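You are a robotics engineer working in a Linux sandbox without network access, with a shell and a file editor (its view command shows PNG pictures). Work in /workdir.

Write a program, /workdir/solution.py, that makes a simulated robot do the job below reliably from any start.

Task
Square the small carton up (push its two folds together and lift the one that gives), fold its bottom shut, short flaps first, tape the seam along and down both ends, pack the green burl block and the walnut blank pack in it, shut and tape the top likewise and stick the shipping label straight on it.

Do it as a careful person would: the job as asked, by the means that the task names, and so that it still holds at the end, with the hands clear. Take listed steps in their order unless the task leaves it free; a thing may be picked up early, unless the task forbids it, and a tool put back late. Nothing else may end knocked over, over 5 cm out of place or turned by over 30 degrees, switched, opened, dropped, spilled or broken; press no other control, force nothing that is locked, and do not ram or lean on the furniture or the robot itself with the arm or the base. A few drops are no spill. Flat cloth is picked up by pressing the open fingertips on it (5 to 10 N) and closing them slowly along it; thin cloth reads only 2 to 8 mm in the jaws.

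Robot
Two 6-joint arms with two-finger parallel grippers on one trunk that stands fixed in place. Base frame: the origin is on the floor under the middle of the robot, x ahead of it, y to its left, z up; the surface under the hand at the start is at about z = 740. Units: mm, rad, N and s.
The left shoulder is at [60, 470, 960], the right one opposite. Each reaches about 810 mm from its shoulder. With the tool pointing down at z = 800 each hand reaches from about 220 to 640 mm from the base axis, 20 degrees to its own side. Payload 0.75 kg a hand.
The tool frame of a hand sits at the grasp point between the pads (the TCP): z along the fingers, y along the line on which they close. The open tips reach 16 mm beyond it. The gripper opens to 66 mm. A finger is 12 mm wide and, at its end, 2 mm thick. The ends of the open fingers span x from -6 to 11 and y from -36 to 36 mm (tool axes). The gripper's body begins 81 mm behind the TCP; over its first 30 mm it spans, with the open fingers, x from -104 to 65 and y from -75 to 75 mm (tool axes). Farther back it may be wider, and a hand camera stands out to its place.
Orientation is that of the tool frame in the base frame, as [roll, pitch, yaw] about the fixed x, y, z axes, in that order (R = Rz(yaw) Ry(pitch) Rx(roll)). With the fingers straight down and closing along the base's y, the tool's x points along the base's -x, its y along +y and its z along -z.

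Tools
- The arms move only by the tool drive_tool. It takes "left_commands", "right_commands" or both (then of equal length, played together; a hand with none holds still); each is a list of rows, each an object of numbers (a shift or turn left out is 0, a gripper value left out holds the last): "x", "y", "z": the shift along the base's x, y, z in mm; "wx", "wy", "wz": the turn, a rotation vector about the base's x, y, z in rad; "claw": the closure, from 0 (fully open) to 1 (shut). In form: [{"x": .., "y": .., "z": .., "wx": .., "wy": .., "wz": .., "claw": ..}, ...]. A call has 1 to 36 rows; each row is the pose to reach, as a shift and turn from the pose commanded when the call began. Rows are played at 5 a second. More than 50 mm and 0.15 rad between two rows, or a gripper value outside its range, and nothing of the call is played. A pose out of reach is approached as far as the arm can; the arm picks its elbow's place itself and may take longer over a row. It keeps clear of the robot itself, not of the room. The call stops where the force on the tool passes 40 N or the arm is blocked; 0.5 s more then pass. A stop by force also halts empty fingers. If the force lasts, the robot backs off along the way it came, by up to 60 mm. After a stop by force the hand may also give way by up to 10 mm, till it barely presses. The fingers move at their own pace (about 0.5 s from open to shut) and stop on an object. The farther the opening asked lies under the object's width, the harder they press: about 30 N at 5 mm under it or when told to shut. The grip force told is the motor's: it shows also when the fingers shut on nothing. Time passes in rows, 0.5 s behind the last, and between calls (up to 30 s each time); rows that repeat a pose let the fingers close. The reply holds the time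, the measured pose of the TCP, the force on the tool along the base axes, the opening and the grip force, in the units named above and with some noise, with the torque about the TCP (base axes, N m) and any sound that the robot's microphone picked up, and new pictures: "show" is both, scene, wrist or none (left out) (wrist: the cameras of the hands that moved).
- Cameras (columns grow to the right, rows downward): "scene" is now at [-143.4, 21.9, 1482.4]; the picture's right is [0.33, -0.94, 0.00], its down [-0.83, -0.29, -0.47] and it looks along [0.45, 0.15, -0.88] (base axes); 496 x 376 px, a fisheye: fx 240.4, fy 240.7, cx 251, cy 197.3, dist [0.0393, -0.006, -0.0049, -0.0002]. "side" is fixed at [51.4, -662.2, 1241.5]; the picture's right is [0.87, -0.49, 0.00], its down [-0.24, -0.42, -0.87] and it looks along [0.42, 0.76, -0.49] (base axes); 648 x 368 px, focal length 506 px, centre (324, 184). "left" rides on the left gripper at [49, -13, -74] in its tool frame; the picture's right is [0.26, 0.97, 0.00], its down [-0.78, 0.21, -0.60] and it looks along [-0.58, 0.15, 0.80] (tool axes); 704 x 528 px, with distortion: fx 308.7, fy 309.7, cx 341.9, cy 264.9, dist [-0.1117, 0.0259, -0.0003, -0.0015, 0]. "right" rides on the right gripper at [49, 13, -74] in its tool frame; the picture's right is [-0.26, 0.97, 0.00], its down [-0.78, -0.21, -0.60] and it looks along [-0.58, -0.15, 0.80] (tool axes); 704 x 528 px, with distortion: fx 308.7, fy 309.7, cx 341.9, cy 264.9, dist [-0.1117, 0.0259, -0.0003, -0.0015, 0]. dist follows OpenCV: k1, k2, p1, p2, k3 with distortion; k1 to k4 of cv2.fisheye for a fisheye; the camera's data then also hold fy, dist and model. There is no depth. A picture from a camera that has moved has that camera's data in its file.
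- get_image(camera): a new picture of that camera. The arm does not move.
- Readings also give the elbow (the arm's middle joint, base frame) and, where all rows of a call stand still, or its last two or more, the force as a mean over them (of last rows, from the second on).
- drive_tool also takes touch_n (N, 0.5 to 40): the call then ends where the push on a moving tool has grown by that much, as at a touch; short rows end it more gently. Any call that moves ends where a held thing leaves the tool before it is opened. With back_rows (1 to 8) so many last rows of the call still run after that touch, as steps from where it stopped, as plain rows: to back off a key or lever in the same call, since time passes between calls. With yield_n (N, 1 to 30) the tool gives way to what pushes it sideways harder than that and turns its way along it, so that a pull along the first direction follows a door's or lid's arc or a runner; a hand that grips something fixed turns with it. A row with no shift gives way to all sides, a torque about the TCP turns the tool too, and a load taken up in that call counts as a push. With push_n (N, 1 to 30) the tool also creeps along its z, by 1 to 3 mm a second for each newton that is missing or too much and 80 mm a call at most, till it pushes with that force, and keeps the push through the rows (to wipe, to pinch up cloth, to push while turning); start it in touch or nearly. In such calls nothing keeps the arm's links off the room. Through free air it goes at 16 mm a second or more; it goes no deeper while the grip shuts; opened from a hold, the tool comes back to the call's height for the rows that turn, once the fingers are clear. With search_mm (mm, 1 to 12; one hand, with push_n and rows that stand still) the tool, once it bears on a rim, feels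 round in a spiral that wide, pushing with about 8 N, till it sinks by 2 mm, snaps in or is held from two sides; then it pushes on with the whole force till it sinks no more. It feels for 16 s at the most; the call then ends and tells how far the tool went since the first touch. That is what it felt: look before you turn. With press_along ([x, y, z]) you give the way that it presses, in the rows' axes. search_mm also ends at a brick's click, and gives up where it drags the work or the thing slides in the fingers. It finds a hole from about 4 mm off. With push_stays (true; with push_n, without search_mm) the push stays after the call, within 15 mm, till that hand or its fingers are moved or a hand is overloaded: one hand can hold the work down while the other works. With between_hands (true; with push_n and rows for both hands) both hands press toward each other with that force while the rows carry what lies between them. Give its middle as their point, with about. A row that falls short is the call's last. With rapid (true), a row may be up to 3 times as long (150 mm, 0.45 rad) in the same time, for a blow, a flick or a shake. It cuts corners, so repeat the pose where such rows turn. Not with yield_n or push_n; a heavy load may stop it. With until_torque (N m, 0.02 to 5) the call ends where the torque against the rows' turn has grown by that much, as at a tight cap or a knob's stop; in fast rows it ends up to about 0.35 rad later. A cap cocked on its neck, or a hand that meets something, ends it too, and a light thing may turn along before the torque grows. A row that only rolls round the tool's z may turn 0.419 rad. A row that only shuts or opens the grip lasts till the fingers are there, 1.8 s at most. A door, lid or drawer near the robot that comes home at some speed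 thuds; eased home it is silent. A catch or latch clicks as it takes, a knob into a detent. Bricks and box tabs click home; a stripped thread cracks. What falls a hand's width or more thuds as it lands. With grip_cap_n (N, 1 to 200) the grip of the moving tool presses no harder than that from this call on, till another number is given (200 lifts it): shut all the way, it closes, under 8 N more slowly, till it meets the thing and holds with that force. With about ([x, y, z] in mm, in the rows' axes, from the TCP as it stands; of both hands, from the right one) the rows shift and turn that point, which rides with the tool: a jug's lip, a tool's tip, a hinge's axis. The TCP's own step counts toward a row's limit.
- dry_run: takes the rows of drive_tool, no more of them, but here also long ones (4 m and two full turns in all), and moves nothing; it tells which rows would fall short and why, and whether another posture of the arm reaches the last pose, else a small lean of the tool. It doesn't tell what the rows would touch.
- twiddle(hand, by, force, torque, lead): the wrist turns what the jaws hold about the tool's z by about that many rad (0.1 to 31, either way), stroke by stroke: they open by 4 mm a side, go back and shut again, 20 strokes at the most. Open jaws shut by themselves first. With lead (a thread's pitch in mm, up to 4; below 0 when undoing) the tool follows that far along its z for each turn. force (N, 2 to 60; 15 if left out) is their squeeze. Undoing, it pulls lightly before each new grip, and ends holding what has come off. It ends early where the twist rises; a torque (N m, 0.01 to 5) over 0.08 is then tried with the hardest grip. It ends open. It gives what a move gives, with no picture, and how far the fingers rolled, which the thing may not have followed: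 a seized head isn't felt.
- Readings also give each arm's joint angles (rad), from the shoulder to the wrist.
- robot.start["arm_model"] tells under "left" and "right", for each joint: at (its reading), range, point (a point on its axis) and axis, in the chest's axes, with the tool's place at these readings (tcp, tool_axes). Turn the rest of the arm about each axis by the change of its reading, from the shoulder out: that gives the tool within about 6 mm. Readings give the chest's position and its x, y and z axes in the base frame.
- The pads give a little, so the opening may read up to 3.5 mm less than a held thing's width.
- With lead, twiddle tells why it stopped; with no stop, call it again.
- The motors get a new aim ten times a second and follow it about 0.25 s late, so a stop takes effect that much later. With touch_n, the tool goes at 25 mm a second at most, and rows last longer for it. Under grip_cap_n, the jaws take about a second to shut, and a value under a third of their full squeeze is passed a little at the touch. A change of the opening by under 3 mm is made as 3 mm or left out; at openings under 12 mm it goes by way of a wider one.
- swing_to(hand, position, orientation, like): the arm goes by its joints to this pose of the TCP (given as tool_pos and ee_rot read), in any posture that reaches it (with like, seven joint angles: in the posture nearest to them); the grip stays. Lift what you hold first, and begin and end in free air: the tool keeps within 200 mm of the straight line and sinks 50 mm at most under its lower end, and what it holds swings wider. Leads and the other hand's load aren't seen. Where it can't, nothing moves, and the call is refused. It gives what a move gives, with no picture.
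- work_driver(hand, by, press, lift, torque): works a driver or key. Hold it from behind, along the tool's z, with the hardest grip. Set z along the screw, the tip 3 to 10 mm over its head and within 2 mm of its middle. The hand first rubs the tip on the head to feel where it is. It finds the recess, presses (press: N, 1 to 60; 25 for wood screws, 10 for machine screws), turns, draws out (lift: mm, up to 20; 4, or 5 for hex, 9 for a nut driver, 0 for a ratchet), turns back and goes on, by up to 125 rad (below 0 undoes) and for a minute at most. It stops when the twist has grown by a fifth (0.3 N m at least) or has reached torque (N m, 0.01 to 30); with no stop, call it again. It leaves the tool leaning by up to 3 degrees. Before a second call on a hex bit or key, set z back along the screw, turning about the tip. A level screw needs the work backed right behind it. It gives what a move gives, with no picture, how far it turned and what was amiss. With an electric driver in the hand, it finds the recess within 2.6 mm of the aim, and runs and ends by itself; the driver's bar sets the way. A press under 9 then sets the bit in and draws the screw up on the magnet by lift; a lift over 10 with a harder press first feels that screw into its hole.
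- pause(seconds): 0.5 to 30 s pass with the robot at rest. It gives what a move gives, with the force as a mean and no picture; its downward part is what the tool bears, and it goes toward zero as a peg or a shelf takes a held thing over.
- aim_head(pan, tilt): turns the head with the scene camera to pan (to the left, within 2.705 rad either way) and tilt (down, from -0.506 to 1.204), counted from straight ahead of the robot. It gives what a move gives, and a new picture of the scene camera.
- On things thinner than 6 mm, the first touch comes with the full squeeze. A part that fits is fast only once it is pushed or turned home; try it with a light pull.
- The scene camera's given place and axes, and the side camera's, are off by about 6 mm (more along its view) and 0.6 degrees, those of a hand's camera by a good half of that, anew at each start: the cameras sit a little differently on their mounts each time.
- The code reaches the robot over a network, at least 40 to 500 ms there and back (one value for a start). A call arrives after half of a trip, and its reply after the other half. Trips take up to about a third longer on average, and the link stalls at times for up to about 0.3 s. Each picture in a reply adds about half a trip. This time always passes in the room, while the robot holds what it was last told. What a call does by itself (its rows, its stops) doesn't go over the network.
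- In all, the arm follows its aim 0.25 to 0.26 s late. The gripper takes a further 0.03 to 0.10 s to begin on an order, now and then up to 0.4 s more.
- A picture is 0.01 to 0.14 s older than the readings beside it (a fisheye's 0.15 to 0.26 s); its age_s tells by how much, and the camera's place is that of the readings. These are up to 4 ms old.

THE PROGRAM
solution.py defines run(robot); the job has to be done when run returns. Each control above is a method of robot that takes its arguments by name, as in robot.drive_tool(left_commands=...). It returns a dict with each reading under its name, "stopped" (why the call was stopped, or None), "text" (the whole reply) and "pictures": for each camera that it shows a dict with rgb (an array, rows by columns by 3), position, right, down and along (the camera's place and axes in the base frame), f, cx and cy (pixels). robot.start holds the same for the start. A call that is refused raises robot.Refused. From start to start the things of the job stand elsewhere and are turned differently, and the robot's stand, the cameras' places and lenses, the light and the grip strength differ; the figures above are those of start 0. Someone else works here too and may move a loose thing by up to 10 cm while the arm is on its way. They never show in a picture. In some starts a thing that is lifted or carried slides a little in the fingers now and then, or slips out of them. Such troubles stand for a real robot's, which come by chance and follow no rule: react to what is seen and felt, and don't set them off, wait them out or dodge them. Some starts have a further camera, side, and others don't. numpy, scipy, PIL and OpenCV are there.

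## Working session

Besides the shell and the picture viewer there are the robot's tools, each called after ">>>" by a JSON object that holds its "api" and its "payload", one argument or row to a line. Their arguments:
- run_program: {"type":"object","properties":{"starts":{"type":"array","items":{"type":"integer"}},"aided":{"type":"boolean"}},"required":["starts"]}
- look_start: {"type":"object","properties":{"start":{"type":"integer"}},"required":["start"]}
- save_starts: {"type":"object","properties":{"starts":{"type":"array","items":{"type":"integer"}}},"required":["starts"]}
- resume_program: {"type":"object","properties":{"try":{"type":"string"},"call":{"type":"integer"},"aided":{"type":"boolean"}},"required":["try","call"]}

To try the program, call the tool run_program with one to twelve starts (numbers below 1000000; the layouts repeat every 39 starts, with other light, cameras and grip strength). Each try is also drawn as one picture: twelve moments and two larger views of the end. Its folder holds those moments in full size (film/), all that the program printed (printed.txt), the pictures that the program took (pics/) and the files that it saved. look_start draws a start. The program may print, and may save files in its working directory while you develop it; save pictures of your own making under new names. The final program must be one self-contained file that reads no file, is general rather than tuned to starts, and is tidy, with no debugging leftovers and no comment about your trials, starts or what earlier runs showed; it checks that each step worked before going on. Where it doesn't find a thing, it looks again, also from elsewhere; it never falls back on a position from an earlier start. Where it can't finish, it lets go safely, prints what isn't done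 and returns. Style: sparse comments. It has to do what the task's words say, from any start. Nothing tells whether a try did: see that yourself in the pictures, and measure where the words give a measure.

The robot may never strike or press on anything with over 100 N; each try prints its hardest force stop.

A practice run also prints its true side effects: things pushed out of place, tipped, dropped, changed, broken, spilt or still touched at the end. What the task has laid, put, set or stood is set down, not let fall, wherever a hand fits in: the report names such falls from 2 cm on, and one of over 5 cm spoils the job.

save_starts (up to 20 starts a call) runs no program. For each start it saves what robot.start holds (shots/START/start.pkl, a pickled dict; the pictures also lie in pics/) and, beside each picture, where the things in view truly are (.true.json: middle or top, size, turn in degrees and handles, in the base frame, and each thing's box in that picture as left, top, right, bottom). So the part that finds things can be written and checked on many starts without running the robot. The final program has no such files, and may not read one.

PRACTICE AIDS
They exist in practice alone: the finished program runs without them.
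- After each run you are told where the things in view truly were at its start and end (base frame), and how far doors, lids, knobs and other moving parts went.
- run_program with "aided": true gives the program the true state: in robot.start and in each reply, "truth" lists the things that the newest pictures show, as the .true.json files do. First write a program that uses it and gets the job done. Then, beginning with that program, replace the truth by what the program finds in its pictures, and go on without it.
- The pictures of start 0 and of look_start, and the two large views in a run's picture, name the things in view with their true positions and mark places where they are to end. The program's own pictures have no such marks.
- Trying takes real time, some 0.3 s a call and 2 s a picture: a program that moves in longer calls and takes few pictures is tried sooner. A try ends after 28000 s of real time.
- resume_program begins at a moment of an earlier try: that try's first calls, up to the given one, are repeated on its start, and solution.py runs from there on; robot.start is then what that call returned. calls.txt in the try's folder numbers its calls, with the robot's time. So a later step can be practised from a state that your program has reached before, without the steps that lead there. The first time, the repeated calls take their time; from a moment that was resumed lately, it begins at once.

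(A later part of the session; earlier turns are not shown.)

```bash
cd /workdir && cat src/f_job.py
```

```text
LOOKS = ((-0.1, 0.8), (0.35, 0.75), (-0.55, 0.75))
SHUT = (90, 90, 90, 90)
STAND = pose(PLATFORM.mean(0) - 50 * Z), (PLATFORM[2] - PLATFORM[0]) / 2 + 50 * Z


def near(A, B, mm, deg):
    return np.linalg.norm(A[:2, 3] - B[:2, 3]) < mm and gap(A, B)[1] < math.radians(deg)


def flare(box):
    return max(-box.flaps[::2].min(), 0)


def footprint(T, half):
    return apply(T, outline(CORNERS[[1, 3, 7, 5]] * half, [8] * 4)[:, 0])


def block_box(name, A):
    half = BLOCKS[name][0] / 2
    return shifted(A, half[2] * Z), half


class Job:
    def __init__(self, robot):
        self.rig = Rig(robot)
        self.eyes = Eyes(self.rig)
        self.blocks, self.packed, self.held = {}, [], None
        self.box, self.gun_grip, self.tries = None, GUN_GRIP, 0

    def steps(self):
        return [("look the table over", self.survey), ("make room", self.make_room), ("square the carton up", self.square_up),
                ("stand it on end", self.stand_up), ("fold the bottom shut", self.shut_bottom), ("tape the bottom", self.tape),
                ("turn it over", self.turn_over), ("pack the blocks", self.pack), ("fold the top shut", self.shut_top), ("tape the top", self.tape),
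                ("stick the label on", self.stick_label), ("put the tape gun back", self.tidy_up)]

    def attempt(self, step):
        for self.tries in range(5):
            try:
                return step()
            except Failed as why:
                note('  FAILED: %s' % why)
                trouble = why
                self.back_off()
        raise trouble

    def back_off(self):
        rig = self.rig
        for arm in (rig.right, rig.left):
            with suppress(Failed):
                rig.go(arm, arm.read, opening=None if arm.weight else max(arm.opening, 40), hold=2)
                rig.go(arm, *arm.away(20 * Z - 25 * arm.goal[:3, 2], 80 * Z - 55 * arm.goal[:3, 2]), speed=80)
        with suppress(Failed):
            self.lay_gun_down()
        with suppress(Failed):
            rest(rig)

    def turn_head(self, pan, tilt):
        return self.rig.call("aim_head", pan=pan, tilt=tilt)["pictures"]["scene"]

    def find(self, what, finder):
        """Look for a thing; if need be, with the free arms drawn back and from other sides."""
        rig = self.rig
        found = finder(self.eyes.view(rig.picture("scene")))
        if found is None:
            note('  %s not seen at once' % what)
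            free = [a for a in (rig.left, rig.right) if not (a.weight or a.effort.any() or a.opening < 12)]
            if free:
                rest(rig, *free)
            for look in LOOKS[::-1]:
                if found is None or look == LOOKS[0]:
                    view = self.eyes.view(self.turn_head(*look))
                    found = finder(view) if found is None else found
        if found is None:
            raise Failed(f"{what} can't be seen")
        return found

    def see(self, *guesses, **spread):
        """Find the carton near one of the states that it may be in."""
        def finder(view):
            fits = [find_carton(view, box, **spread) for box in guesses]
            if max(found for _, found in fits) < 0.6:
                shifts = [np.pad(d, (0, 7)) for d in grid((-60, 0, 60), (-60, 0, 60))]
                fits += [find_carton(view, Carton(box.stance, box.state + d), **{**spread, "spread": (25, 25, 12)}) for box in guesses for d in shifts]
            box, found = max(fits, key=lambda fit: fit[1])
            csnap(self.rig, box, found)
            return box if found > 0.5 else None

        return self.keep(self.find("the carton", finder))

    def keep(self, box):
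        self.box, self.rig.obstacles["carton"] = box, box.bounds()
        return box

    def see_flat(self):
        box = Carton.at("lying", self.find("the flat carton", find_flat), angle=2)
        csnap(self.rig, box, 1)
        return self.keep(box)

    def see_blocks(self):
        """A block that is out of sight has the other one lying on it."""
        names = [name for name in BLOCKS if name not in self.packed and name != self.held]

        def finder(view):
            found = {name: find_block(view, name, TABLE) for name in names}
            seen = [A for A in found.values() if A is not None]
            if len(seen) == len(names) and (len(seen) < 2 or gap(*seen)[0] > 42):
                return found
            if len(names) == 2 and self.piled:
                upper, lower = sorted(names, key=lambda name: name != self.piled)
                A = find_block(view, upper, TABLE + BLOCKS[lower][0][2])
                return None if A is None else {upper: A, lower: placed(*A[:2, 3], TABLE, heading(A))}

        self.blocks = self.find("a block", finder)
        bsnap(self.rig, self.blocks)

    def things(self, *but):
        return [STAND, self.feeder[0], (self.label, vec(*LABEL / 2 + 10, 8))] + [block_box(name, A) for name, A in self.blocks.items() if name not in but]

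    def left_limit(self, name):
        """How far to the left the table is free of this block; in line with the carton the left hand needs more room."""
        p = footprint(*block_box(name, self.blocks[name]))
        return (p[:, 1] + np.interp(np.abs(p[:, 0] - self.x), (50, 90), (0, 40))).min()

    def survey(self):
        rest(self.rig)
        for pan in (0.0, 0.3, -0.3):
            if self.eyes.calibrate(self.turn_head(pan, 1.15)):
                break
        self.x = max(350, find_table_edge(self.eyes.view(self.turn_head(*LOOKS[0]))) + 96)
        self.label = self.find("the label", find_label)
        self.feeder = [(self.label @ pose((26, 0, -38)), vec(59, 60, 38)), (self.label, vec(*LABEL / 2, 1))]
        self.gun = self.gun_home = self.find("the tape gun", find_gun)
        self.piled = None
        self.see_blocks()
        self.see_flat()

    def make_room(self):
        self.clear_blocks()
        self.flat_spot = placed(self.x, np.clip(min(self.box.base[1, 3], min(map(self.left_limit, self.blocks)) - 320), -235, -100), TABLE, 0)
        view = self.eyes.view(self.rig.picture("scene"))
        self.parking = parking(view, self.gun, self.flat_spot)
        note('  spot %s parking %s %.0f' % (self.flat_spot[:2, 3], self.parking[:2, 3], heading(self.parking)))
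        self.move_gun(self.parking)

    def move_gun(self, goal):
        turn_gun(self.rig, self.find("the tape gun", find_gun), goal)
        rest(self.rig, self.rig.right)
        self.gun = self.find("the tape gun", find_gun)
        if not near(self.gun, goal, 30, 15):
            raise Failed("the tape gun isn't where it was to go")

    def clear_blocks(self):
        """Lay a block that is in the way of the work on the other one."""
        if self.held is None:
            self.see_blocks()
            name = min(self.blocks, key=self.left_limit)
            if self.piled or self.left_limit(name) > 80:
                return
            self.fetch(name)
        name, L = self.held, self.rig.left
        self.see_blocks()
        (lower, A), = self.blocks.items()
        down = at_block(shifted(A, BLOCKS[lower][0][2] * Z), BLOCKS[name][0][2], self.feeder)[1]
        self.put([shifted(down, d * Z) for d in (70, 15, -2)])
        self.piled = name
        rest(self.rig, L)
        self.see_blocks()

    def fetch(self, name):
        rig, height = self.rig, BLOCKS[name][0][2]
        for _ in range(4):
            try:
                take_block(rig, at_block(self.blocks[name], height, self.things(name)), height)
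                self.held, self.piled = name, None
                return
            except Failed as why:
                note('  %s' % why)
                trouble = why
                rig.go(rig.left, *rig.left.away(60 * Z), opening=66)
                rest(rig, rig.left)
                self.see_blocks()
        raise trouble

    def put(self, path):
        try:
            put_block(self.rig, path)
        finally:
            self.held = self.held if self.rig.left.weight else None

    def square_up(self):
        rig, box = self.rig, self.box
        if self.tries:
            box = self.see(*(Carton.at("lying", box.base @ pose(y * Y), angle=a) for a in (4, 20, 40, 62, 85) for y in (0, 40)), walls=9, flaps=2)
        if box.angle < 9:
            self.clear_blocks()
            for _ in range(3):
                box = self.see_flat()
                if near(box.base, self.flat_spot, 18, 6):
                    break
                drag(rig, box.base, self.flat_spot, ON_FLAT, self.things())
            else:
                raise Failed("the flat carton won't slide")
            crack_open(rig, box.base, *((-2, 0), (17, 5), (-5, 0), (17, 3.5), (17, 6.5))[self.tries])
            box = self.see(*(Carton.at("lying", box.base, angle=a) for a in (4, 18)), walls=7, flaps=2)
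            if box.angle < 9:
                raise Failed("the folds didn't open")
        if box.angle < 85:
            C = raise_walls(rig, box.base, box.angle) if box.angle < 60 else pin_down(rig, box.base, box.angle)
            overbend(rig, C, 4 + 3 * self.tries)
            rest(rig)
            box = self.see(*(Carton.at("lying", C @ pose(y * Y), angle=88) for y in (-10, 15, 40)), walls=8, flaps=3)
        if box.angle < 85:
            raise Failed("the walls sprang back")

    def handy(self, plan):
        return comfort(tumble_paths(*plan)[0], self.things())

    def tip_over(self, plans, stance, yaw):
        """Tumble the carton by the most comfortable of these plans, and see that it stands as it should."""
        plan = best(plans, self.handy, 0.12)
        self.tumbled = Carton.at(stance, plan[1] @ placed(0, 0, 0, yaw))
        tumble(self.rig, *plan)
        if self.see(self.tumbled, self.box, walls=12).stance != stance:
            raise Failed("the carton slipped")

    def stand_up(self):
        if self.tries and self.see(self.box, self.tumbled).stance == "on flaps":
            return
        box = self.box
        start = placed(*box.frame[:3, 3], box.yaw)
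        ends = (placed(max(370, self.x), y, TABLE + FLAP + DEEP / 2, 0) for y in (-140, -160, -180, -200))
        # With one fingertip above the other, the hands keep the loose walls square.
        self.tip_over(((start, end, LONG + 2 * CARD, TABLE + 172, (90, 180), (tilt, 103), -28) for end in ends for tilt in (95, 85)), "on flaps", -90)

    def turn_over(self):
        if self.tries and self.see(self.box, self.tumbled).stance == "on bottom":
            return
        if max(map(self.handy, self.flips(self.box.rim))) < 0:
            spots = (self.rim_at(max(350, self.x - 30), y, -20) for y in (-125, -150, -175))
            self.shove(best(spots, lambda B: self.handy(next(self.flips(B))), 0.14))
        self.tip_over(self.flips(self.box.rim), "on bottom", 0)

    def shove(self, spot):
        drag(self.rig, self.box.rim, spot, ON_SHUT, self.things())
        self.see(Carton.at(self.box.stance, spot, SHUT), self.box, flaps=2)

    def flips(self, B):
        ends = (placed(x, y, TABLE + CARD + DEEP / 2 + 12, 0) for y in (-180, -195) for x in (max(375, self.x), 395))
        return ((shifted(B, -(DEEP / 2 + 12) * Z), end, SHORT + 2 * CARD, TABLE + 185, (180, 0), (108, 76)) for end in ends)

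    def rim_at(self, x, y, yaw):
        return placed(x, y, self.box.rim[2, 3], yaw)

    def top_spot(self):
        return self.rim_at(max(365, self.x), -85, -33)

    def shut_bottom(self):
        def suits(B):
            """Folding turns the carton a little to the right, and it must then still lie well for being turned over."""
            flip = self.handy(next(self.flips(B @ placed(8, 0, 0, -6))))
            A = B @ placed(4, 0, 0, 3)
            return flip if flip < 0 else min(flip, comfort(short_paths(A)), comfort(long_paths(A, 0)), comfort({"right": taping(A)}))

        spots = [(x, y, yaw) for y in (-115, -135, -155, -170) for x in (350, 362, 375) for yaw in (-23, -26, -19) if x > self.x - 40]
        self.shut(best((self.rim_at(*spot) for spot in spots), suits, 0.1))

    def shut_top(self):
        self.shut(self.top_spot())

    def shut(self, spot):
        """Ends with the left hand holding both long flaps down."""
        rig, box = self.rig, self.box
        self.spot = spot
        if self.tries:
            box = self.see(*(Carton.at(box.stance, box.base, (a, b, a, b)) for a, b in ((-25, 0), (0, 85), (50, 85), (90, 90))), flaps=18)
        if box.flaps[::2].max() < 30:
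            if not near(box.rim, spot, 18, 6) or comfort(short_paths(box.rim)) < 0:
                self.lead(take_flap(rig, [box.rim, spot], box.flaps[0]), spot)
                release_flap(rig)
                box = self.see(self.box, spread=(8, 8, 4))
            fold_short_flaps(rig, box.rim, 12 + 4 * self.tries)
            approach(rig, long_paths(box.rim, flare(box)), 30)
            box = self.see(Carton.at(box.stance, box.base, (box.flaps[0], 88, box.flaps[2], 88)), spread=(8, 8, 4))
            if box.flaps[1::2].min() < 76:
                raise Failed("the short flaps sprang back")
        if box.flaps[::2].min() < 80:
            fold_long_flaps(rig, box.rim, flare(box))
            box = self.see(Carton.at(box.stance, box.base, SHUT), spread=(8, 8, 4), flaps=2)
        elif not near(box.rim, spot, 25, 9):
            self.shove(spot)
        straddle(rig, self.box.rim)
        rest(rig, rig.right)
        self.see(self.box, spread=(6, 6, 3), flaps=2)

    def tape(self):
        rig = self.rig
        if self.tries:
            self.shut(self.spot)
        self.fetch_gun()
        B = self.box.rim
        rig.travel({rig.right: posture("right", *taping(B))})
        gsnap(rig, 'hover')
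        T = self.sight(rig.right.read @ inv(GUN_GRIP))
        if T is None or np.any(np.greater(gap(self.gun_grip, GUN_GRIP), (40, 0.28))):
            raise Failed("the tape gun has shifted in the hand")
        rips = tape_seam(rig, B, inv(T) @ rig.right.goal, self.sight)
        note('  rips %s' % rips)
        self.lay_gun_down()
        rest(rig)
        self.see(self.box, flaps=2)

    def sight(self, T):
        T = self.eyes.held_gun(T, self.box)
        note('   sight', None if T is None else I(apply(inv(self.box.rim) @ T, ROLLER) - CARD * Z))
        if T is not None:
            self.gun_grip = inv(T) @ self.rig.right.read
        return T

    def lead(self, G, spot):
        """Slide the carton by its flap till it is seen at the spot; returns the grip as it then is."""
        for _ in range(3):
            slide(self.rig, G, spot)
            box = self.see(Carton.at(self.box.stance, spot, self.box.flaps))
            G = inv(box.rim) @ self.rig.right.goal
            if near(box.rim, spot, 8, 3):
                break
        return G

    def fetch_gun(self):
        rig = self.rig
        for _ in range(4):
            try:
                self.gun = self.find("the tape gun", find_gun)
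                if ease("right", raising(self.gun))[0] < 0:
                    self.move_gun(self.parking)
                take_gun(rig, self.gun)
                self.gun_grip = GUN_GRIP
                return
            except Failed as why:
                note('  %s' % why)
                trouble = why
                if rig.right.weight:
                    break
                rig.go(rig.right, *rig.right.away(0, 70 * Z), opening=56)
                rest(rig, rig.right)
        raise trouble

    def lay_gun_down(self):
        if self.rig.right.weight:
            put_gun(self.rig, self.parking, self.gun_grip)

    def pack(self):
        rig, box = self.rig, self.box
        if self.tries:
            box = self.see(box, flaps=20)
        if box.flaps[::2].max() > -25:
            spread_flaps(rig, box.rim)
            box = self.see(Carton.at(box.stance, box.base, (-50, 0, -50, 0)))
        rest(rig, rig.left)
        aside = self.rim_at(box.base[0, 3], -180, 0)

        def suits(B):
            walls = footprint(B, vec(LONG / 2 + CARD, SHORT / 2 + CARD, LABEL_Z - B[2, 3]))
            return min(comfort({"left": packing(B, TABLE, 34)}), *(outside(walls, *part).min() / 50 for part in self.feeder))

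        spot = best((self.rim_at(x, y, yaw) for x in (min(self.x, 365), 345, 325) for y in (-70, -50, -90) for yaw in (3, 15, -9)), suits)
        G = take_flap(rig, [box.rim, aside, spot, self.top_spot()], box.flaps[0])
        while len(self.packed) < len(BLOCKS):
            if self.held is None:
                slide(rig, G, aside)
                self.keep(Carton.at(box.stance, aside, box.flaps))
                self.see_blocks()
                self.fetch(self.piled or next(iter(self.blocks)))
            name, floor = self.held, TABLE + CARD + sum(BLOCKS[name][0][2] for name in self.packed)
            height = BLOCKS[name][0][2]
            rig.travel({rig.left: posture("left", *packing(spot, floor, height))})
            hsnap(rig, 'held')
            G = self.lead(G, spot)
            self.put(packing(self.box.rim, floor, height))
            hsnap(rig, 'packed')
            self.packed.append(name)
            self.blocks.pop(name, None)
            rest(rig, rig.left)
        self.lead(G, self.top_spot())
        release_flap(rig)
        self.see(self.box, spread=(8, 8, 4))

    def stick_label(self):
        rig = self.rig
        self.label = self.find("the label", find_label)
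        box = self.see(self.box, flaps=2)
        P = box.rim @ pose((0, -33, CARD))
        take, lay = label_paths(self.label, P, [*self.feeder, box.bounds()])
        take_label(rig, take)
        lay_label(rig, lay, P)
        smooth_label(rig, P)
        rest(rig)
        self.see(box, flaps=2)

    def tidy_up(self):
        self.move_gun(self.gun_home)
        rest(self.rig)


def run(robot):
    job = Job(robot)
    steps = job.steps()
    for k, (name, step) in enumerate(steps):
        try:
            job.attempt(step)
        except Failed as why:
            print(f"Stopped because {why}. Not done: {', '.join(name for name, _ in steps[k:])}.")
            return
    print("The carton is packed, taped and labelled.")
```

```bash
cd /workdir && cat src/a_core.py src/b_robot.py src/c_carton.py
```

```text
import math
import re
from contextlib import suppress
from itertools import product

import cv2
import numpy as np
from scipy import ndimage
from scipy.spatial.transform import Rotation

X, Y, Z = np.eye(3)
DOWN = np.diag([-1.0, 1.0, -1.0])


class Failed(Exception):
    pass


def vec(*a):
    return np.array(a, float)


def unit(v):
    return np.asarray(v, float) / np.linalg.norm(v)


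def rot(axis, deg):
    return Rotation.from_rotvec(unit(axis) * math.radians(deg)).as_matrix()


def rotvec(R):
    return Rotation.from_matrix(R).as_rotvec()


def from_rotvec(w):
    return Rotation.from_rotvec(w).as_matrix()


def pose(p=(0, 0, 0), R=np.eye(3)):
    T = np.eye(4)
    T[:3, :3], T[:3, 3] = R, p
    return T


def inv(T):
    return pose(-T[:3, :3].T @ T[:3, 3], T[:3, :3].T)


def apply(T, p):
    return np.asarray(p, float) @ T[:3, :3].T + T[:3, 3]


def shifted(T, d):
    return pose(T[:3, 3] + d, T[:3, :3])


def blend(A, B, s):
    w = rotvec(B[:3, :3] @ A[:3, :3].T)
    return pose(A[:3, 3] + s * (B[:3, 3] - A[:3, 3]), from_rotvec(s * w) @ A[:3, :3])


def gap(A, B):
    return np.linalg.norm(B[:3, 3] - A[:3, 3]), np.linalg.norm(rotvec(B[:3, :3] @ A[:3, :3].T))


def aim(z, x):
    """Tool axes with the fingers along z and the camera's side as near to x as can be."""
    z = unit(z)
    y = unit(np.cross(z, x))
    return np.column_stack([np.cross(y, z), y, z])


def ry(a):
    c, s = math.cos(a), math.sin(a)
    return np.array([[c, 0, s], [0, 1, 0], [-s, 0, c]])


def rz(a):
    c, s = math.cos(a), math.sin(a)
    return np.array([[c, -s, 0], [s, c, 0], [0, 0, 1]])


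def placed(x, y, z, yaw):
    return pose((x, y, z), rz(math.radians(yaw)))


def heading(T):
    return math.degrees(math.atan2(T[1, 0], T[0, 0]))


def outside(points, T, half):
    """How far points lie outside a box; below zero inside it."""
    e = np.abs(apply(inv(T), points)) - half
    return np.linalg.norm(np.maximum(e, 0), axis=-1) + np.minimum(e.max(-1), 0)


UPPER, CRANK, FORE, HAND = 305.9, 0.196, 300.0, 199.8
Q_LOW = vec(-3.05, -1.81, 0.035, -3.05, -1.83, -3.05)
Q_HIGH = vec(3.05, 1.22, 3.10, 3.05, 2.19, 3.05)
SIGN = {"left": -1, "right": 1}


def shoulder(side):
    return vec(60, -470 * SIGN[side], 960)


def forward(side, q, joints=False):
    s = SIGN[side]
    R = rz(s * q[0])
    elbow = shoulder(side) + R @ ry(q[1] + CRANK) @ Z * UPPER
    R = R @ ry(q[1] + q[2])
    wrist = elbow + R[:, 2] * FORE
    R = R @ rz(s * q[3]) @ ry(q[4]) @ rz(s * q[5])
    T = pose(wrist + R[:, 2] * HAND, R)
    return (T, elbow, wrist) if joints else T


def inverse(side, T):
    """The joint sets, elbow up, that put the tool at T, whatever the joints' ranges."""
    s = SIGN[side]
    w = T[:3, 3] - T[:3, 2] * HAND - shoulder(side)
    c = (w @ w - UPPER ** 2 - FORE ** 2) / (2 * UPPER * FORE)
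    if abs(c) >= 1:
        return []
    bend = math.acos(c)
    waist = math.atan2(w[1], w[0])
    q1 = math.atan2(math.hypot(w[0], w[1]), w[2]) - math.atan2(FORE * math.sin(bend), UPPER + FORE * c) - CRANK
    q2 = bend + CRANK
    M = (rz(waist) @ ry(q1 + q2)).T @ T[:3, :3]
    out = []
    for k in (1, -1):
        q3 = math.atan2(k * M[1, 2], k * M[0, 2])
        q5 = math.atan2(k * M[2, 1], -k * M[2, 0])
        out.append(vec(s * waist, q1, q2, s * q3, k * math.acos(np.clip(M[2, 2], -1, 1)), s * q5))
    return out


def nearest(side, T, q):
    """The joints that follow on from q when the tool goes to T."""
    sets = inverse(side, T)
    for p in sets:
        p[[3, 5]] = q[[3, 5]] + (p[[3, 5]] - q[[3, 5]] + math.pi) % (2 * math.pi) - math.pi
    return min(sets, key=lambda p: np.abs(p - q).sum()) if sets else None


def margin(q):
    return min((q - Q_LOW).min(), (Q_HIGH - q).min(), q[2] - CRANK - 0.15, q[4] - 0.1)


def finely(poses):
    fine = poses[:1]
    for A, B in zip(poses, poses[1:]):
        n = math.ceil(max(gap(A, B)[0] / 40, gap(A, B)[1] / 0.15, 1))
        fine += [blend(A, B, (k + 1) / n) for k in range(n)]
    return fine


def follow(side, poses, q):
    """The joints along a path that begins at q, or None where it leaves the arm's reach."""
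    way = []
    for T in finely(poses):
        q = nearest(side, T, q)
        if q is None:
            return None
        way.append(q)
    return np.array(way)


def ease(side, poses):
    """How far a path stays from the joints' ends and from a straight wrist, and the joints to begin it with."""
    sets = inverse(side, poses[0])
    way = follow(side, poses, sets[0]) if sets else None
    if way is None:
        return -9.0, None
    return min(0.3, *map(margin, way), 0.8 - np.abs(np.diff(way, axis=0)).max(initial=0)), way[0]


def posture(side, *poses):
    score, q = ease(side, list(poses))
    if score < -0.08:
        raise Failed(f"the {side} hand can't reach {poses[-1][:3, 3].round()}")
    return q


class Camera:
    def __init__(self, picture, T=None):
        self.rgb = picture["rgb"]
        self.T = pose(picture["position"], np.column_stack([picture[k] for k in ("right", "down", "along")]))
        u, _, vt = np.linalg.svd(self.T[:3, :3])
        self.T[:3, :3] = u @ vt
        if T is not None:
            self.T = T
        self.K = np.array([[picture["f"], 0, picture["cx"]], [0, picture.get("fy", picture["f"]), picture["cy"]], [0, 0, 1.0]])
        self.fisheye = picture.get("model") == "fisheye"
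        self.dist = np.array(picture.get("dist", np.zeros(5)), float)

    def pixels(self, p):
        """Pixels of points given in the camera's own frame."""
        z = np.maximum(p[..., 2], 1e-3)
        x, y = p[..., 0] / z, p[..., 1] / z
        r2 = x * x + y * y
        d = self.dist
        if self.fisheye:
            r = np.sqrt(r2) + 1e-9
            t = np.arctan(r)
            k = t * (1 + d[0] * t ** 2 + d[1] * t ** 4 + d[2] * t ** 6 + d[3] * t ** 8) / r
            u, v = x * k, y * k
        else:
            m = np.minimum(r2, 3.0)
            k = 1 + d[0] * m + d[1] * m ** 2 + d[4] * m ** 3
            u = x * k + 2 * d[2] * x * y + d[3] * (m + 2 * np.minimum(x * x, 3))
            v = y * k + d[2] * (m + 2 * np.minimum(y * y, 3)) + 2 * d[3] * x * y
        return np.stack([self.K[0, 0] * u + self.K[0, 2], self.K[1, 1] * v + self.K[1, 2]], -1)

    def project(self, p):
        return self.pixels(apply(inv(self.T), p))

    def rays(self, px):
        px = np.asarray(px, float).reshape(-1, 1, 2)
        if self.fisheye:
            n = cv2.fisheye.undistortPoints(px, self.K, self.dist)
        else:
            n = cv2.undistortPointsIter(px, self.K, self.dist, None, None, (cv2.TERM_CRITERIA_COUNT, 20, 0))
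        d = np.column_stack([n.reshape(-1, 2), np.ones(len(px))]) @ self.T[:3, :3].T
        return d / np.linalg.norm(d, axis=1, keepdims=True)

    def on_plane(self, px, point, normal=Z):
        d, o = self.rays(px), self.T[:3, 3]
        return o + d * (((point - o) @ normal) / (d @ normal))[:, None]


STIFFNESS = vec(90, 207, 225, 75, 140, 18)
SAG = vec(0, 10, 10.5, 0, 0, 0) / 1000
PLAY = vec(4.5, 6.5, 7, 5, 3.5, 4) / 1000
NO_FORCE = np.zeros(3)
CLUTTER = 815.0
HULL = np.array([(0, s * y, z, r) for s in (1, -1) for y, z, r in ((33, 8, 9), (40, -35, 16), (60, -96, 20), (20, -96, 25))]
                + [(50, 0, -78, 20), (-82, 0, -115, 28), (-40, 0, -125, 20), (0, 0, -140, 35), (0, 0, -195, 40)], float)


def row(base, T, claw):
    d = T[:3, 3] - base[:3, 3]
    w = rotvec(T[:3, :3] @ base[:3, :3].T)
    out = dict(zip(("x", "y", "z", "wx", "wy", "wz"), map(float, (*d, *w))))
    if claw is not None:
        out["claw"] = float(claw)
    return out


def along_path(poses, p):
    """The pose on a path that lies nearest to the point p."""
    best = []
    for A, B in zip(poses, poses[1:]):
        d = B[:3, 3] - A[:3, 3]
        best.append(blend(A, B, np.clip((p - A[:3, 3]) @ d / max(d @ d, 1e-9), 0, 1)))
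    return min(best, key=lambda T: np.linalg.norm(T[:3, 3] - p))


class Arm:
    """goal is where the tool is meant to be; cmd is what the soft joints are told so that it gets there."""

    def __init__(self, rig, side):
        self.rig, self.side = rig, side
        self.effort, self.trend, self.lost = NO_FORCE, np.zeros(6), True
        self.carry()
        self.cmd, self.goal = self.felt_command(), self.read

    def carry(self, weight=0.0, middle=(0, 0, 0), point=(0, 0, 0), balls=()):
        """What the hand holds: its weight, its middle, the point where efforts act and balls round it (tool frame)."""
        self.weight, self.points = weight, np.array([middle, point], float)
        self.hull = np.vstack([HULL, *balls])

    def balls(self, q):
        T, elbow, wrist = forward(self.side, q, True)
        arm = [wrist + s * (elbow - wrist) for s in (0.2, 0.4, 0.6)]
        return np.vstack([apply(T, self.hull[:, :3]), arm]), np.append(self.hull[:, 3], [35] * 3)

    @property
    def read(self):
        r = self.rig.last
        return pose(r[self.side + "_tool_pos"], Rotation.from_euler("xyz", r[self.side + "_ee_rot"]).as_matrix())

    @property
    def q(self):
        return np.delete(np.array(self.rig.last[self.side + "_joint angles"], float), 2)

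    @property
    def opening(self):
        return self.rig.last[self.side + "_finger_gap"]

    @property
    def force(self):
        return np.array(self.rig.last[self.side + "_contact_force"], float)

    @property
    def moment(self):
        return np.array(self.rig.last[self.side + "_moment"], float) * 1000

    def away(self, *shifts):
        """Poses at these shifts from the goal, cut short where the arm doesn't reach so far."""
        def reached(T):
            q = nearest(self.side, T, self.q)
            return q is not None and margin(q) > 0

        cuts = ((1, 1, 1), (0.5, 0.5, 1), (0, 0, 1), (0, 0, 0.6), (0, 0, 0.3))
        return [next(filter(reached, (shifted(self.goal, np.multiply(d, cut)) for cut in cuts)), self.goal) for d in shifts]

    def command(self, q, effort, trend):
        loads, torque = np.array([Z * self.weight, effort]), 0
        if loads.any():
            p = apply(forward(self.side, q), self.points)
            torque = vec(*(np.sum((apply(forward(self.side, q + d), self.points) - p) * loads) * 10 for d in np.eye(6) * 1e-4))
        return forward(self.side, q - SAG + PLAY * trend + torque / STIFFNESS)

    def felt_command(self):
        return self.command(nearest(self.side, self.read, self.q), -self.force - Z * self.weight, 0)

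    def gave_up(self, cmd):
        """After lagging far behind, the robot drops its command; the motors' force tells whether it has."""
        felt, told = self.felt_command()[:3, 3] - self.read[:3, 3], cmd[:3, 3] - self.read[:3, 3]
        return math.hypot(*told[:2]) > 18 and felt[:2] @ told[:2] < 0.35 * told[:2] @ told[:2]

    def commands(self, steps):
        q, out = nearest(self.side, self.goal, self.q), []
        q = self.q if q is None else q
        for T, effort in steps:
            new = nearest(self.side, T, q)
            if new is None or margin(new) < -0.05:
                raise Failed(f"the {self.side} hand can't reach {T[:3, 3].round()}")
            self.trend, q = np.clip(self.trend + (new - q) / 0.004, -1, 1), new
            out.append(self.command(q, effort, self.trend))
        return out


class Rig:
    def __init__(self, robot):
        self.robot, self.last = robot, robot.start
        self.left, self.right = Arm(self, "left"), Arm(self, "right")
        self.obstacles, self.sounds = {}, []

    def call(self, name, **args):
        try:
            reply = getattr(self.robot, name)(**args)
        except self.robot.Refused as why:
            raise Failed(f"{name} was refused: {why}")
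        if "left_tool_pos" in reply:
            self.last = reply
        self.sounds += [str(v) for k, v in reply.items() if "heard" in k]
        return reply

    def play(self, commands, gaps, **options):
        """Send lists of commanded poses of equal length; returns why it was stopped, or None."""
        arms = list(commands)
        rows = {a: [] for a in arms}
        for i in range(len(commands[arms[0]])):
            at = {a: rows[a][-1] if rows[a] else a.cmd for a in arms}
            n = max(1, *(math.ceil(max(d / 49, w / 0.147)) for d, w in (gap(at[a], commands[a][i]) for a in arms)))
            for a in arms:
                rows[a] += [blend(at[a], commands[a][i], (k + 1) / n) for k in range(n)]
        total = len(rows[arms[0]])
        size = math.ceil(total / math.ceil(total / 36))
        claws = {a: 1 - g / 66 for a, g in gaps.items() if g is not None}
        lists = {a.side + "_commands": [row(a.cmd, T, claws.get(a)) for T in rows[a][:size]] for a in arms}
        reply = self.call("drive_tool", **lists, **options)
        stop = reply["stopped"] or ""
        for a in arms:
            played = [a.cmd] + rows[a][:size]
            short = any(key.startswith(a.side + " hand") and "reach" in key for key in reply)
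            if "row's line" in stop:
                a.cmd, a.lost = along_path(played, a.read[:3, 3]), True
            elif stop or short or a.gave_up(played[-1]):
                a.cmd, a.lost = a.felt_command(), True
            else:
                a.cmd = played[-1]
        if stop and "row's line" not in stop:
            for a in {self.left, self.right} - set(arms):
                told, a.cmd, a.lost = a.cmd, a.felt_command(), True
                if a.effort.any() and "left the tool" in stop:
                    self.play({a: [told]}, {})
        if "left the tool" in stop:
            for a in arms:
                if a.weight and a.opening < 12:
                    a.carry()
                    return f"the {a.side} hand lost what it held"
            size, stop = int(re.search(r"\d+", stop)[0]), ""
        if stop or size == total:
            return stop
        return self.play({a: rows[a][size:] for a in arms}, gaps, **options)

    def drive(self, paths, gaps={}, efforts={}, speed=150.0, spin=0.6, hold=0, **options):
        """Take the tools through lists of poses while they exert forces (one for all poses, or one for each).

        Returns whether it ended at a touch that was asked for."""
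        arms = list(paths)
        steps = {a: [] for a in arms}
        at = {a: (a.goal, a.effort) for a in arms}
        for i in range(len(paths[arms[0]])):
            to = {a: (paths[a][i], np.broadcast_to(efforts.get(a, NO_FORCE), (len(paths[a]), 3))[i]) for a in arms}
            n = 1
            for a in arms:
                d, w = gap(at[a][0], to[a][0])
                ramp = np.linalg.norm(to[a][1] - at[a][1]) / 4
                n = max(n, math.ceil(max(d / min(speed / 5, 40), w / min(spin / 5, 0.125), ramp) - 1e-6))
            for a in arms:
                steps[a] += [(blend(at[a][0], to[a][0], s), at[a][1] + s * (to[a][1] - at[a][1])) for s in np.arange(1, n + 1) / n]
            at = to
        commands = {a: a.commands(steps[a] + steps[a][-1:] * hold) for a in arms}
        stop = self.play(commands, gaps, **options)
        for a in arms:
            a.goal, a.effort = (a.read, NO_FORCE) if stop else at[a]
        if stop and "as much as was asked" not in stop:
            raise Failed(stop)
        return bool(stop)

    def go(self, arm, *poses, opening=None, effort=NO_FORCE, **options):
        return self.drive({arm: list(poses) or [arm.goal]}, {arm: opening}, {arm: effort}, **options)

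    def trim(self, arm, T, axes=(1, 1, 1), **options):
        """Go to T as closely as the joints' friction allows."""
        error = np.zeros(3)
        for _ in range(4):
            self.go(arm, shifted(T, error), **options)
            miss = (T - arm.read)[:3, 3] * axes
            if np.abs(miss).max() < 0.7:
                break
            error += 0.8 * miss

    def seat(self, goals, effort, short=6.0, also=NO_FORCE):
        """Go to these poses and press there, wherever the surface turns out to be; returns the shifts from the poses."""
        way = unit(effort)
        depths = {a: -short for a in goals}
        for _ in range(6):
            self.drive({a: [shifted(T, depths[a] * way)] for a, T in goals.items()}, efforts={a: effort + also for a in goals}, speed=50)
            slacks = {a: (apply(a.read, a.points[1]) - apply(a.goal, a.points[1])) @ way for a in goals}
            note('     slack', *('%.1f+%.1f F %s' % (depths[a], slacks[a], I(a.force)) for a in goals))
            if max(map(abs, slacks.values())) < 1.5:
                break
            depths = {a: depths[a] + np.clip(slacks[a], -8, 8) for a in goals}
        return [a.goal[:3, 3] - T[:3, 3] for a, T in goals.items()]

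    def room(self, arm, q, others):
        """The distances of an arm from the things on the table, from each obstacle and from other balls."""
        p, r = arm.balls(q)
        out = [p[:, 2] - CLUTTER] + [outside(p, *box) for box in self.obstacles.values()]
        out += [(np.linalg.norm(p[:, None] - c, axis=2) - s).min(1) for c, s in others]
        return (np.array(out) - r).min(1)

    def route(self, arm, start, end, others):
        """Joints from start to end; the hand rises and draws in at either end as far as it must to pass clear."""
        legs = []
        for q in (start, end):
            T = forward(arm.side, q)
            home = unit((shoulder(arm.side) + 150 * X - T[:3, 3]) * (1, 1, 0))
            steps = ((0, 0), (50, 0), (40, 70), (110, 60), (110, 160), (190, 160))
            ways = [follow(arm.side, [T, shifted(T, up * Z + min(up, back) / 3 * home), shifted(T, up * Z + back * home)], q) for up, back in steps]
            legs.append([w if k else w[:1] for k, w in enumerate(ways) if w is not None and (k == 0 or min(map(margin, w)) > 0)])
        wanted = np.minimum(np.minimum(self.room(arm, start, others), self.room(arm, end, others)) - 3, 25)
        best = (-np.inf, None)
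        for _, i, j in sorted((i + j, i, j) for i in range(len(legs[0])) for j in range(len(legs[1]))):
            out, back = legs[0][i], legs[1][j][::-1]
            n = math.ceil(np.abs(back[0] - out[-1]).max() / 0.12) + 1
            way = np.vstack([out, np.linspace(out[-1], back[0], n + 1)[1:-1], back])
            best = max(best, (min((self.room(arm, q, others) - wanted).min() for q in way), way), key=lambda b: b[0])
            if best[0] >= 0:
                break
        return best[1]

    def travel(self, targets, gaps={}):
        """Go to poses in free air, or to given joint angles."""
        starts = {a: nearest(a.side, a.goal, a.q) for a in (self.left, self.right)}
        ends = {**starts, **{a: T if np.ndim(T) == 1 else posture(a.side, T) for a, T in targets.items()}}
        ways = {a: self.route(a, starts[a], ends[a], [b.balls(q[b]) for q in (starts, ends) for b in q if b is not a]) for a in targets}
        n = max(len(w) for w in ways.values())
        paths = {a: [forward(a.side, w[min(i, len(w) - 1)]) for i in range(1, n)] for a, w in ways.items()}
        self.drive(paths, gaps, speed=200.0)
        for a in targets:
            if a.lost or gap(a.read, a.goal)[0] > 16:
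                self.swing(a, a.goal)

    def swing(self, arm, T, like=None):
        q = nearest(arm.side, T, arm.q if like is None else like)
        if q is None:
            raise Failed(f"the {arm.side} hand can't reach {T[:3, 3].round()}")
        arm.trend = np.clip((q - arm.q) / 0.004, -1, 1)
        cmd = arm.command(q, NO_FORCE, arm.trend)
        reply = self.call("swing_to", hand=arm.side, position=[float(a) for a in cmd[:3, 3]],
                          orientation=[float(a) for a in Rotation.from_matrix(cmd[:3, :3]).as_euler("xyz")],
                          like=[float(a) for a in np.insert(q, 2, 0)])
        arm.effort, arm.lost = NO_FORCE, bool(reply["stopped"])
        arm.cmd, arm.goal = (arm.felt_command(), arm.read) if arm.lost else (cmd, T)
        if arm.lost:
            raise Failed(reply["stopped"])

    def picture(self, name):
        return self.robot.get_image(camera=name)["pictures"][name]


TABLE = 740.0
LONG, SHORT, DEEP, FLAP, CARD = 220.0, 150.0, 101.0, 76.0, 3.6
LYING = np.array([[0, 0, 1], [1, 0, 0], [0, 1, 0.0]])


def panels(angle=90.0, upper=(0, 0, 0, 0), lower=(0, 0, 0, 0)):
    """Pose and half sizes of the walls, the upper and the lower flaps, each four in the order -y, +x, +y, -x.

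    The carton's frame has x along the seam and z along the tube; a panel's z points outward."""
    a = math.radians(angle)
    d = vec(-math.cos(a), math.sin(a), 0) * SHORT / 2
    corners = [-X * LONG / 2 - d, X * LONG / 2 - d, X * LONG / 2 + d, -X * LONG / 2 + d]
    walls, flaps = [], {1: [], -1: []}
    for i in range(4):
        p, q = corners[i], corners[(i + 1) % 4]
        along, half = unit(q - p), np.linalg.norm(q - p) / 2
        out, reach = np.cross(along, Z), DEEP / 2 - CARD * (i % 2)
        walls.append((pose((p + q) / 2 + out * CARD / 2, np.column_stack([along, Z, out])), vec(half, reach, CARD / 2)))
        for s, bends in ((1, upper), (-1, lower)):
            b = math.radians(bends[i])
            up, face = s * Z * math.cos(b) - out * math.sin(b), out * math.cos(b) + s * Z * math.sin(b)
            middle = (p + q) / 2 + s * Z * reach + up * FLAP / 2 + face * CARD / 2
            flaps[s].append((pose(middle, np.column_stack([np.cross(up, face), up, face])), vec(half - 3, FLAP / 2, CARD / 2)))
    return walls + flaps[1] + flaps[-1]


class Carton:
    """It lies on a long wall, stands on its open flaps, or stands on its shut bottom.

    The state holds x, y, yaw, the walls' angle, a rise and the four upper flaps' angles."""

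    def __init__(self, stance, state):
        self.stance, self.state = stance, np.array(state, float)
        x, y, self.yaw, self.angle, rise = self.state[:5]
        self.flaps = self.state[5:]
        self.base = placed(x, y, TABLE + rise, self.yaw)
        a = math.radians(self.angle)
        self.frame = self.base @ {"lying": pose((0, -SHORT / 2 * math.cos(a), CARD + SHORT / 2 * math.sin(a)), LYING),
                                  "on flaps": pose((FLAP + DEEP / 2) * Z), "on bottom": pose((CARD + DEEP / 2) * Z)}[stance]
        self.rim = shifted(self.frame, DEEP / 2 * Z)
        self.lower = np.full(4, 90.0 if stance == "on bottom" else 0.0)
        self.panels = [(self.frame @ T, half) for T, half in panels(self.angle, self.flaps, self.lower)]

    @staticmethod
    def at(stance, T, flaps=(0, 0, 0, 0), angle=90):
        return Carton(stance, (*T[:2, 3], heading(T), angle, 0, *flaps))

    def bounds(self):
        p = apply(inv(self.base), np.vstack([apply(T, CORNERS * half) for T, half in self.panels]))
        return self.base @ pose((p.max(0) + p.min(0)) / 2), (p.max(0) - p.min(0)) / 2

    def edges(self):
        edges, weights = [], []
        for i, (T, (hx, hy, _)) in enumerate(self.panels[:8 if self.stance == "on bottom" else 12]):
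            n, wall = 4 if i % 2 else 6, i < 4
            edges.append(rectangle(T, hx + CARD / 2 * wall, hy + CARD / 2 * wall, (n, 3, n, 0) if wall else (0, 2, n, 2)))
            if wall:
                weights += [abs(self.lower[i]) > 15] * n + [1] * 3 + [abs(self.flaps[i]) > 15] * n
            else:
                weights += [0.6] * 2 + [1] * n + [0.6] * 2
        return np.vstack(edges), np.array(weights, float), [(T, vec(hx - 2, hy - 2 + 2 * (i < 4), 0.4)) for i, (T, (hx, hy, _)) in enumerate(self.panels)]
```

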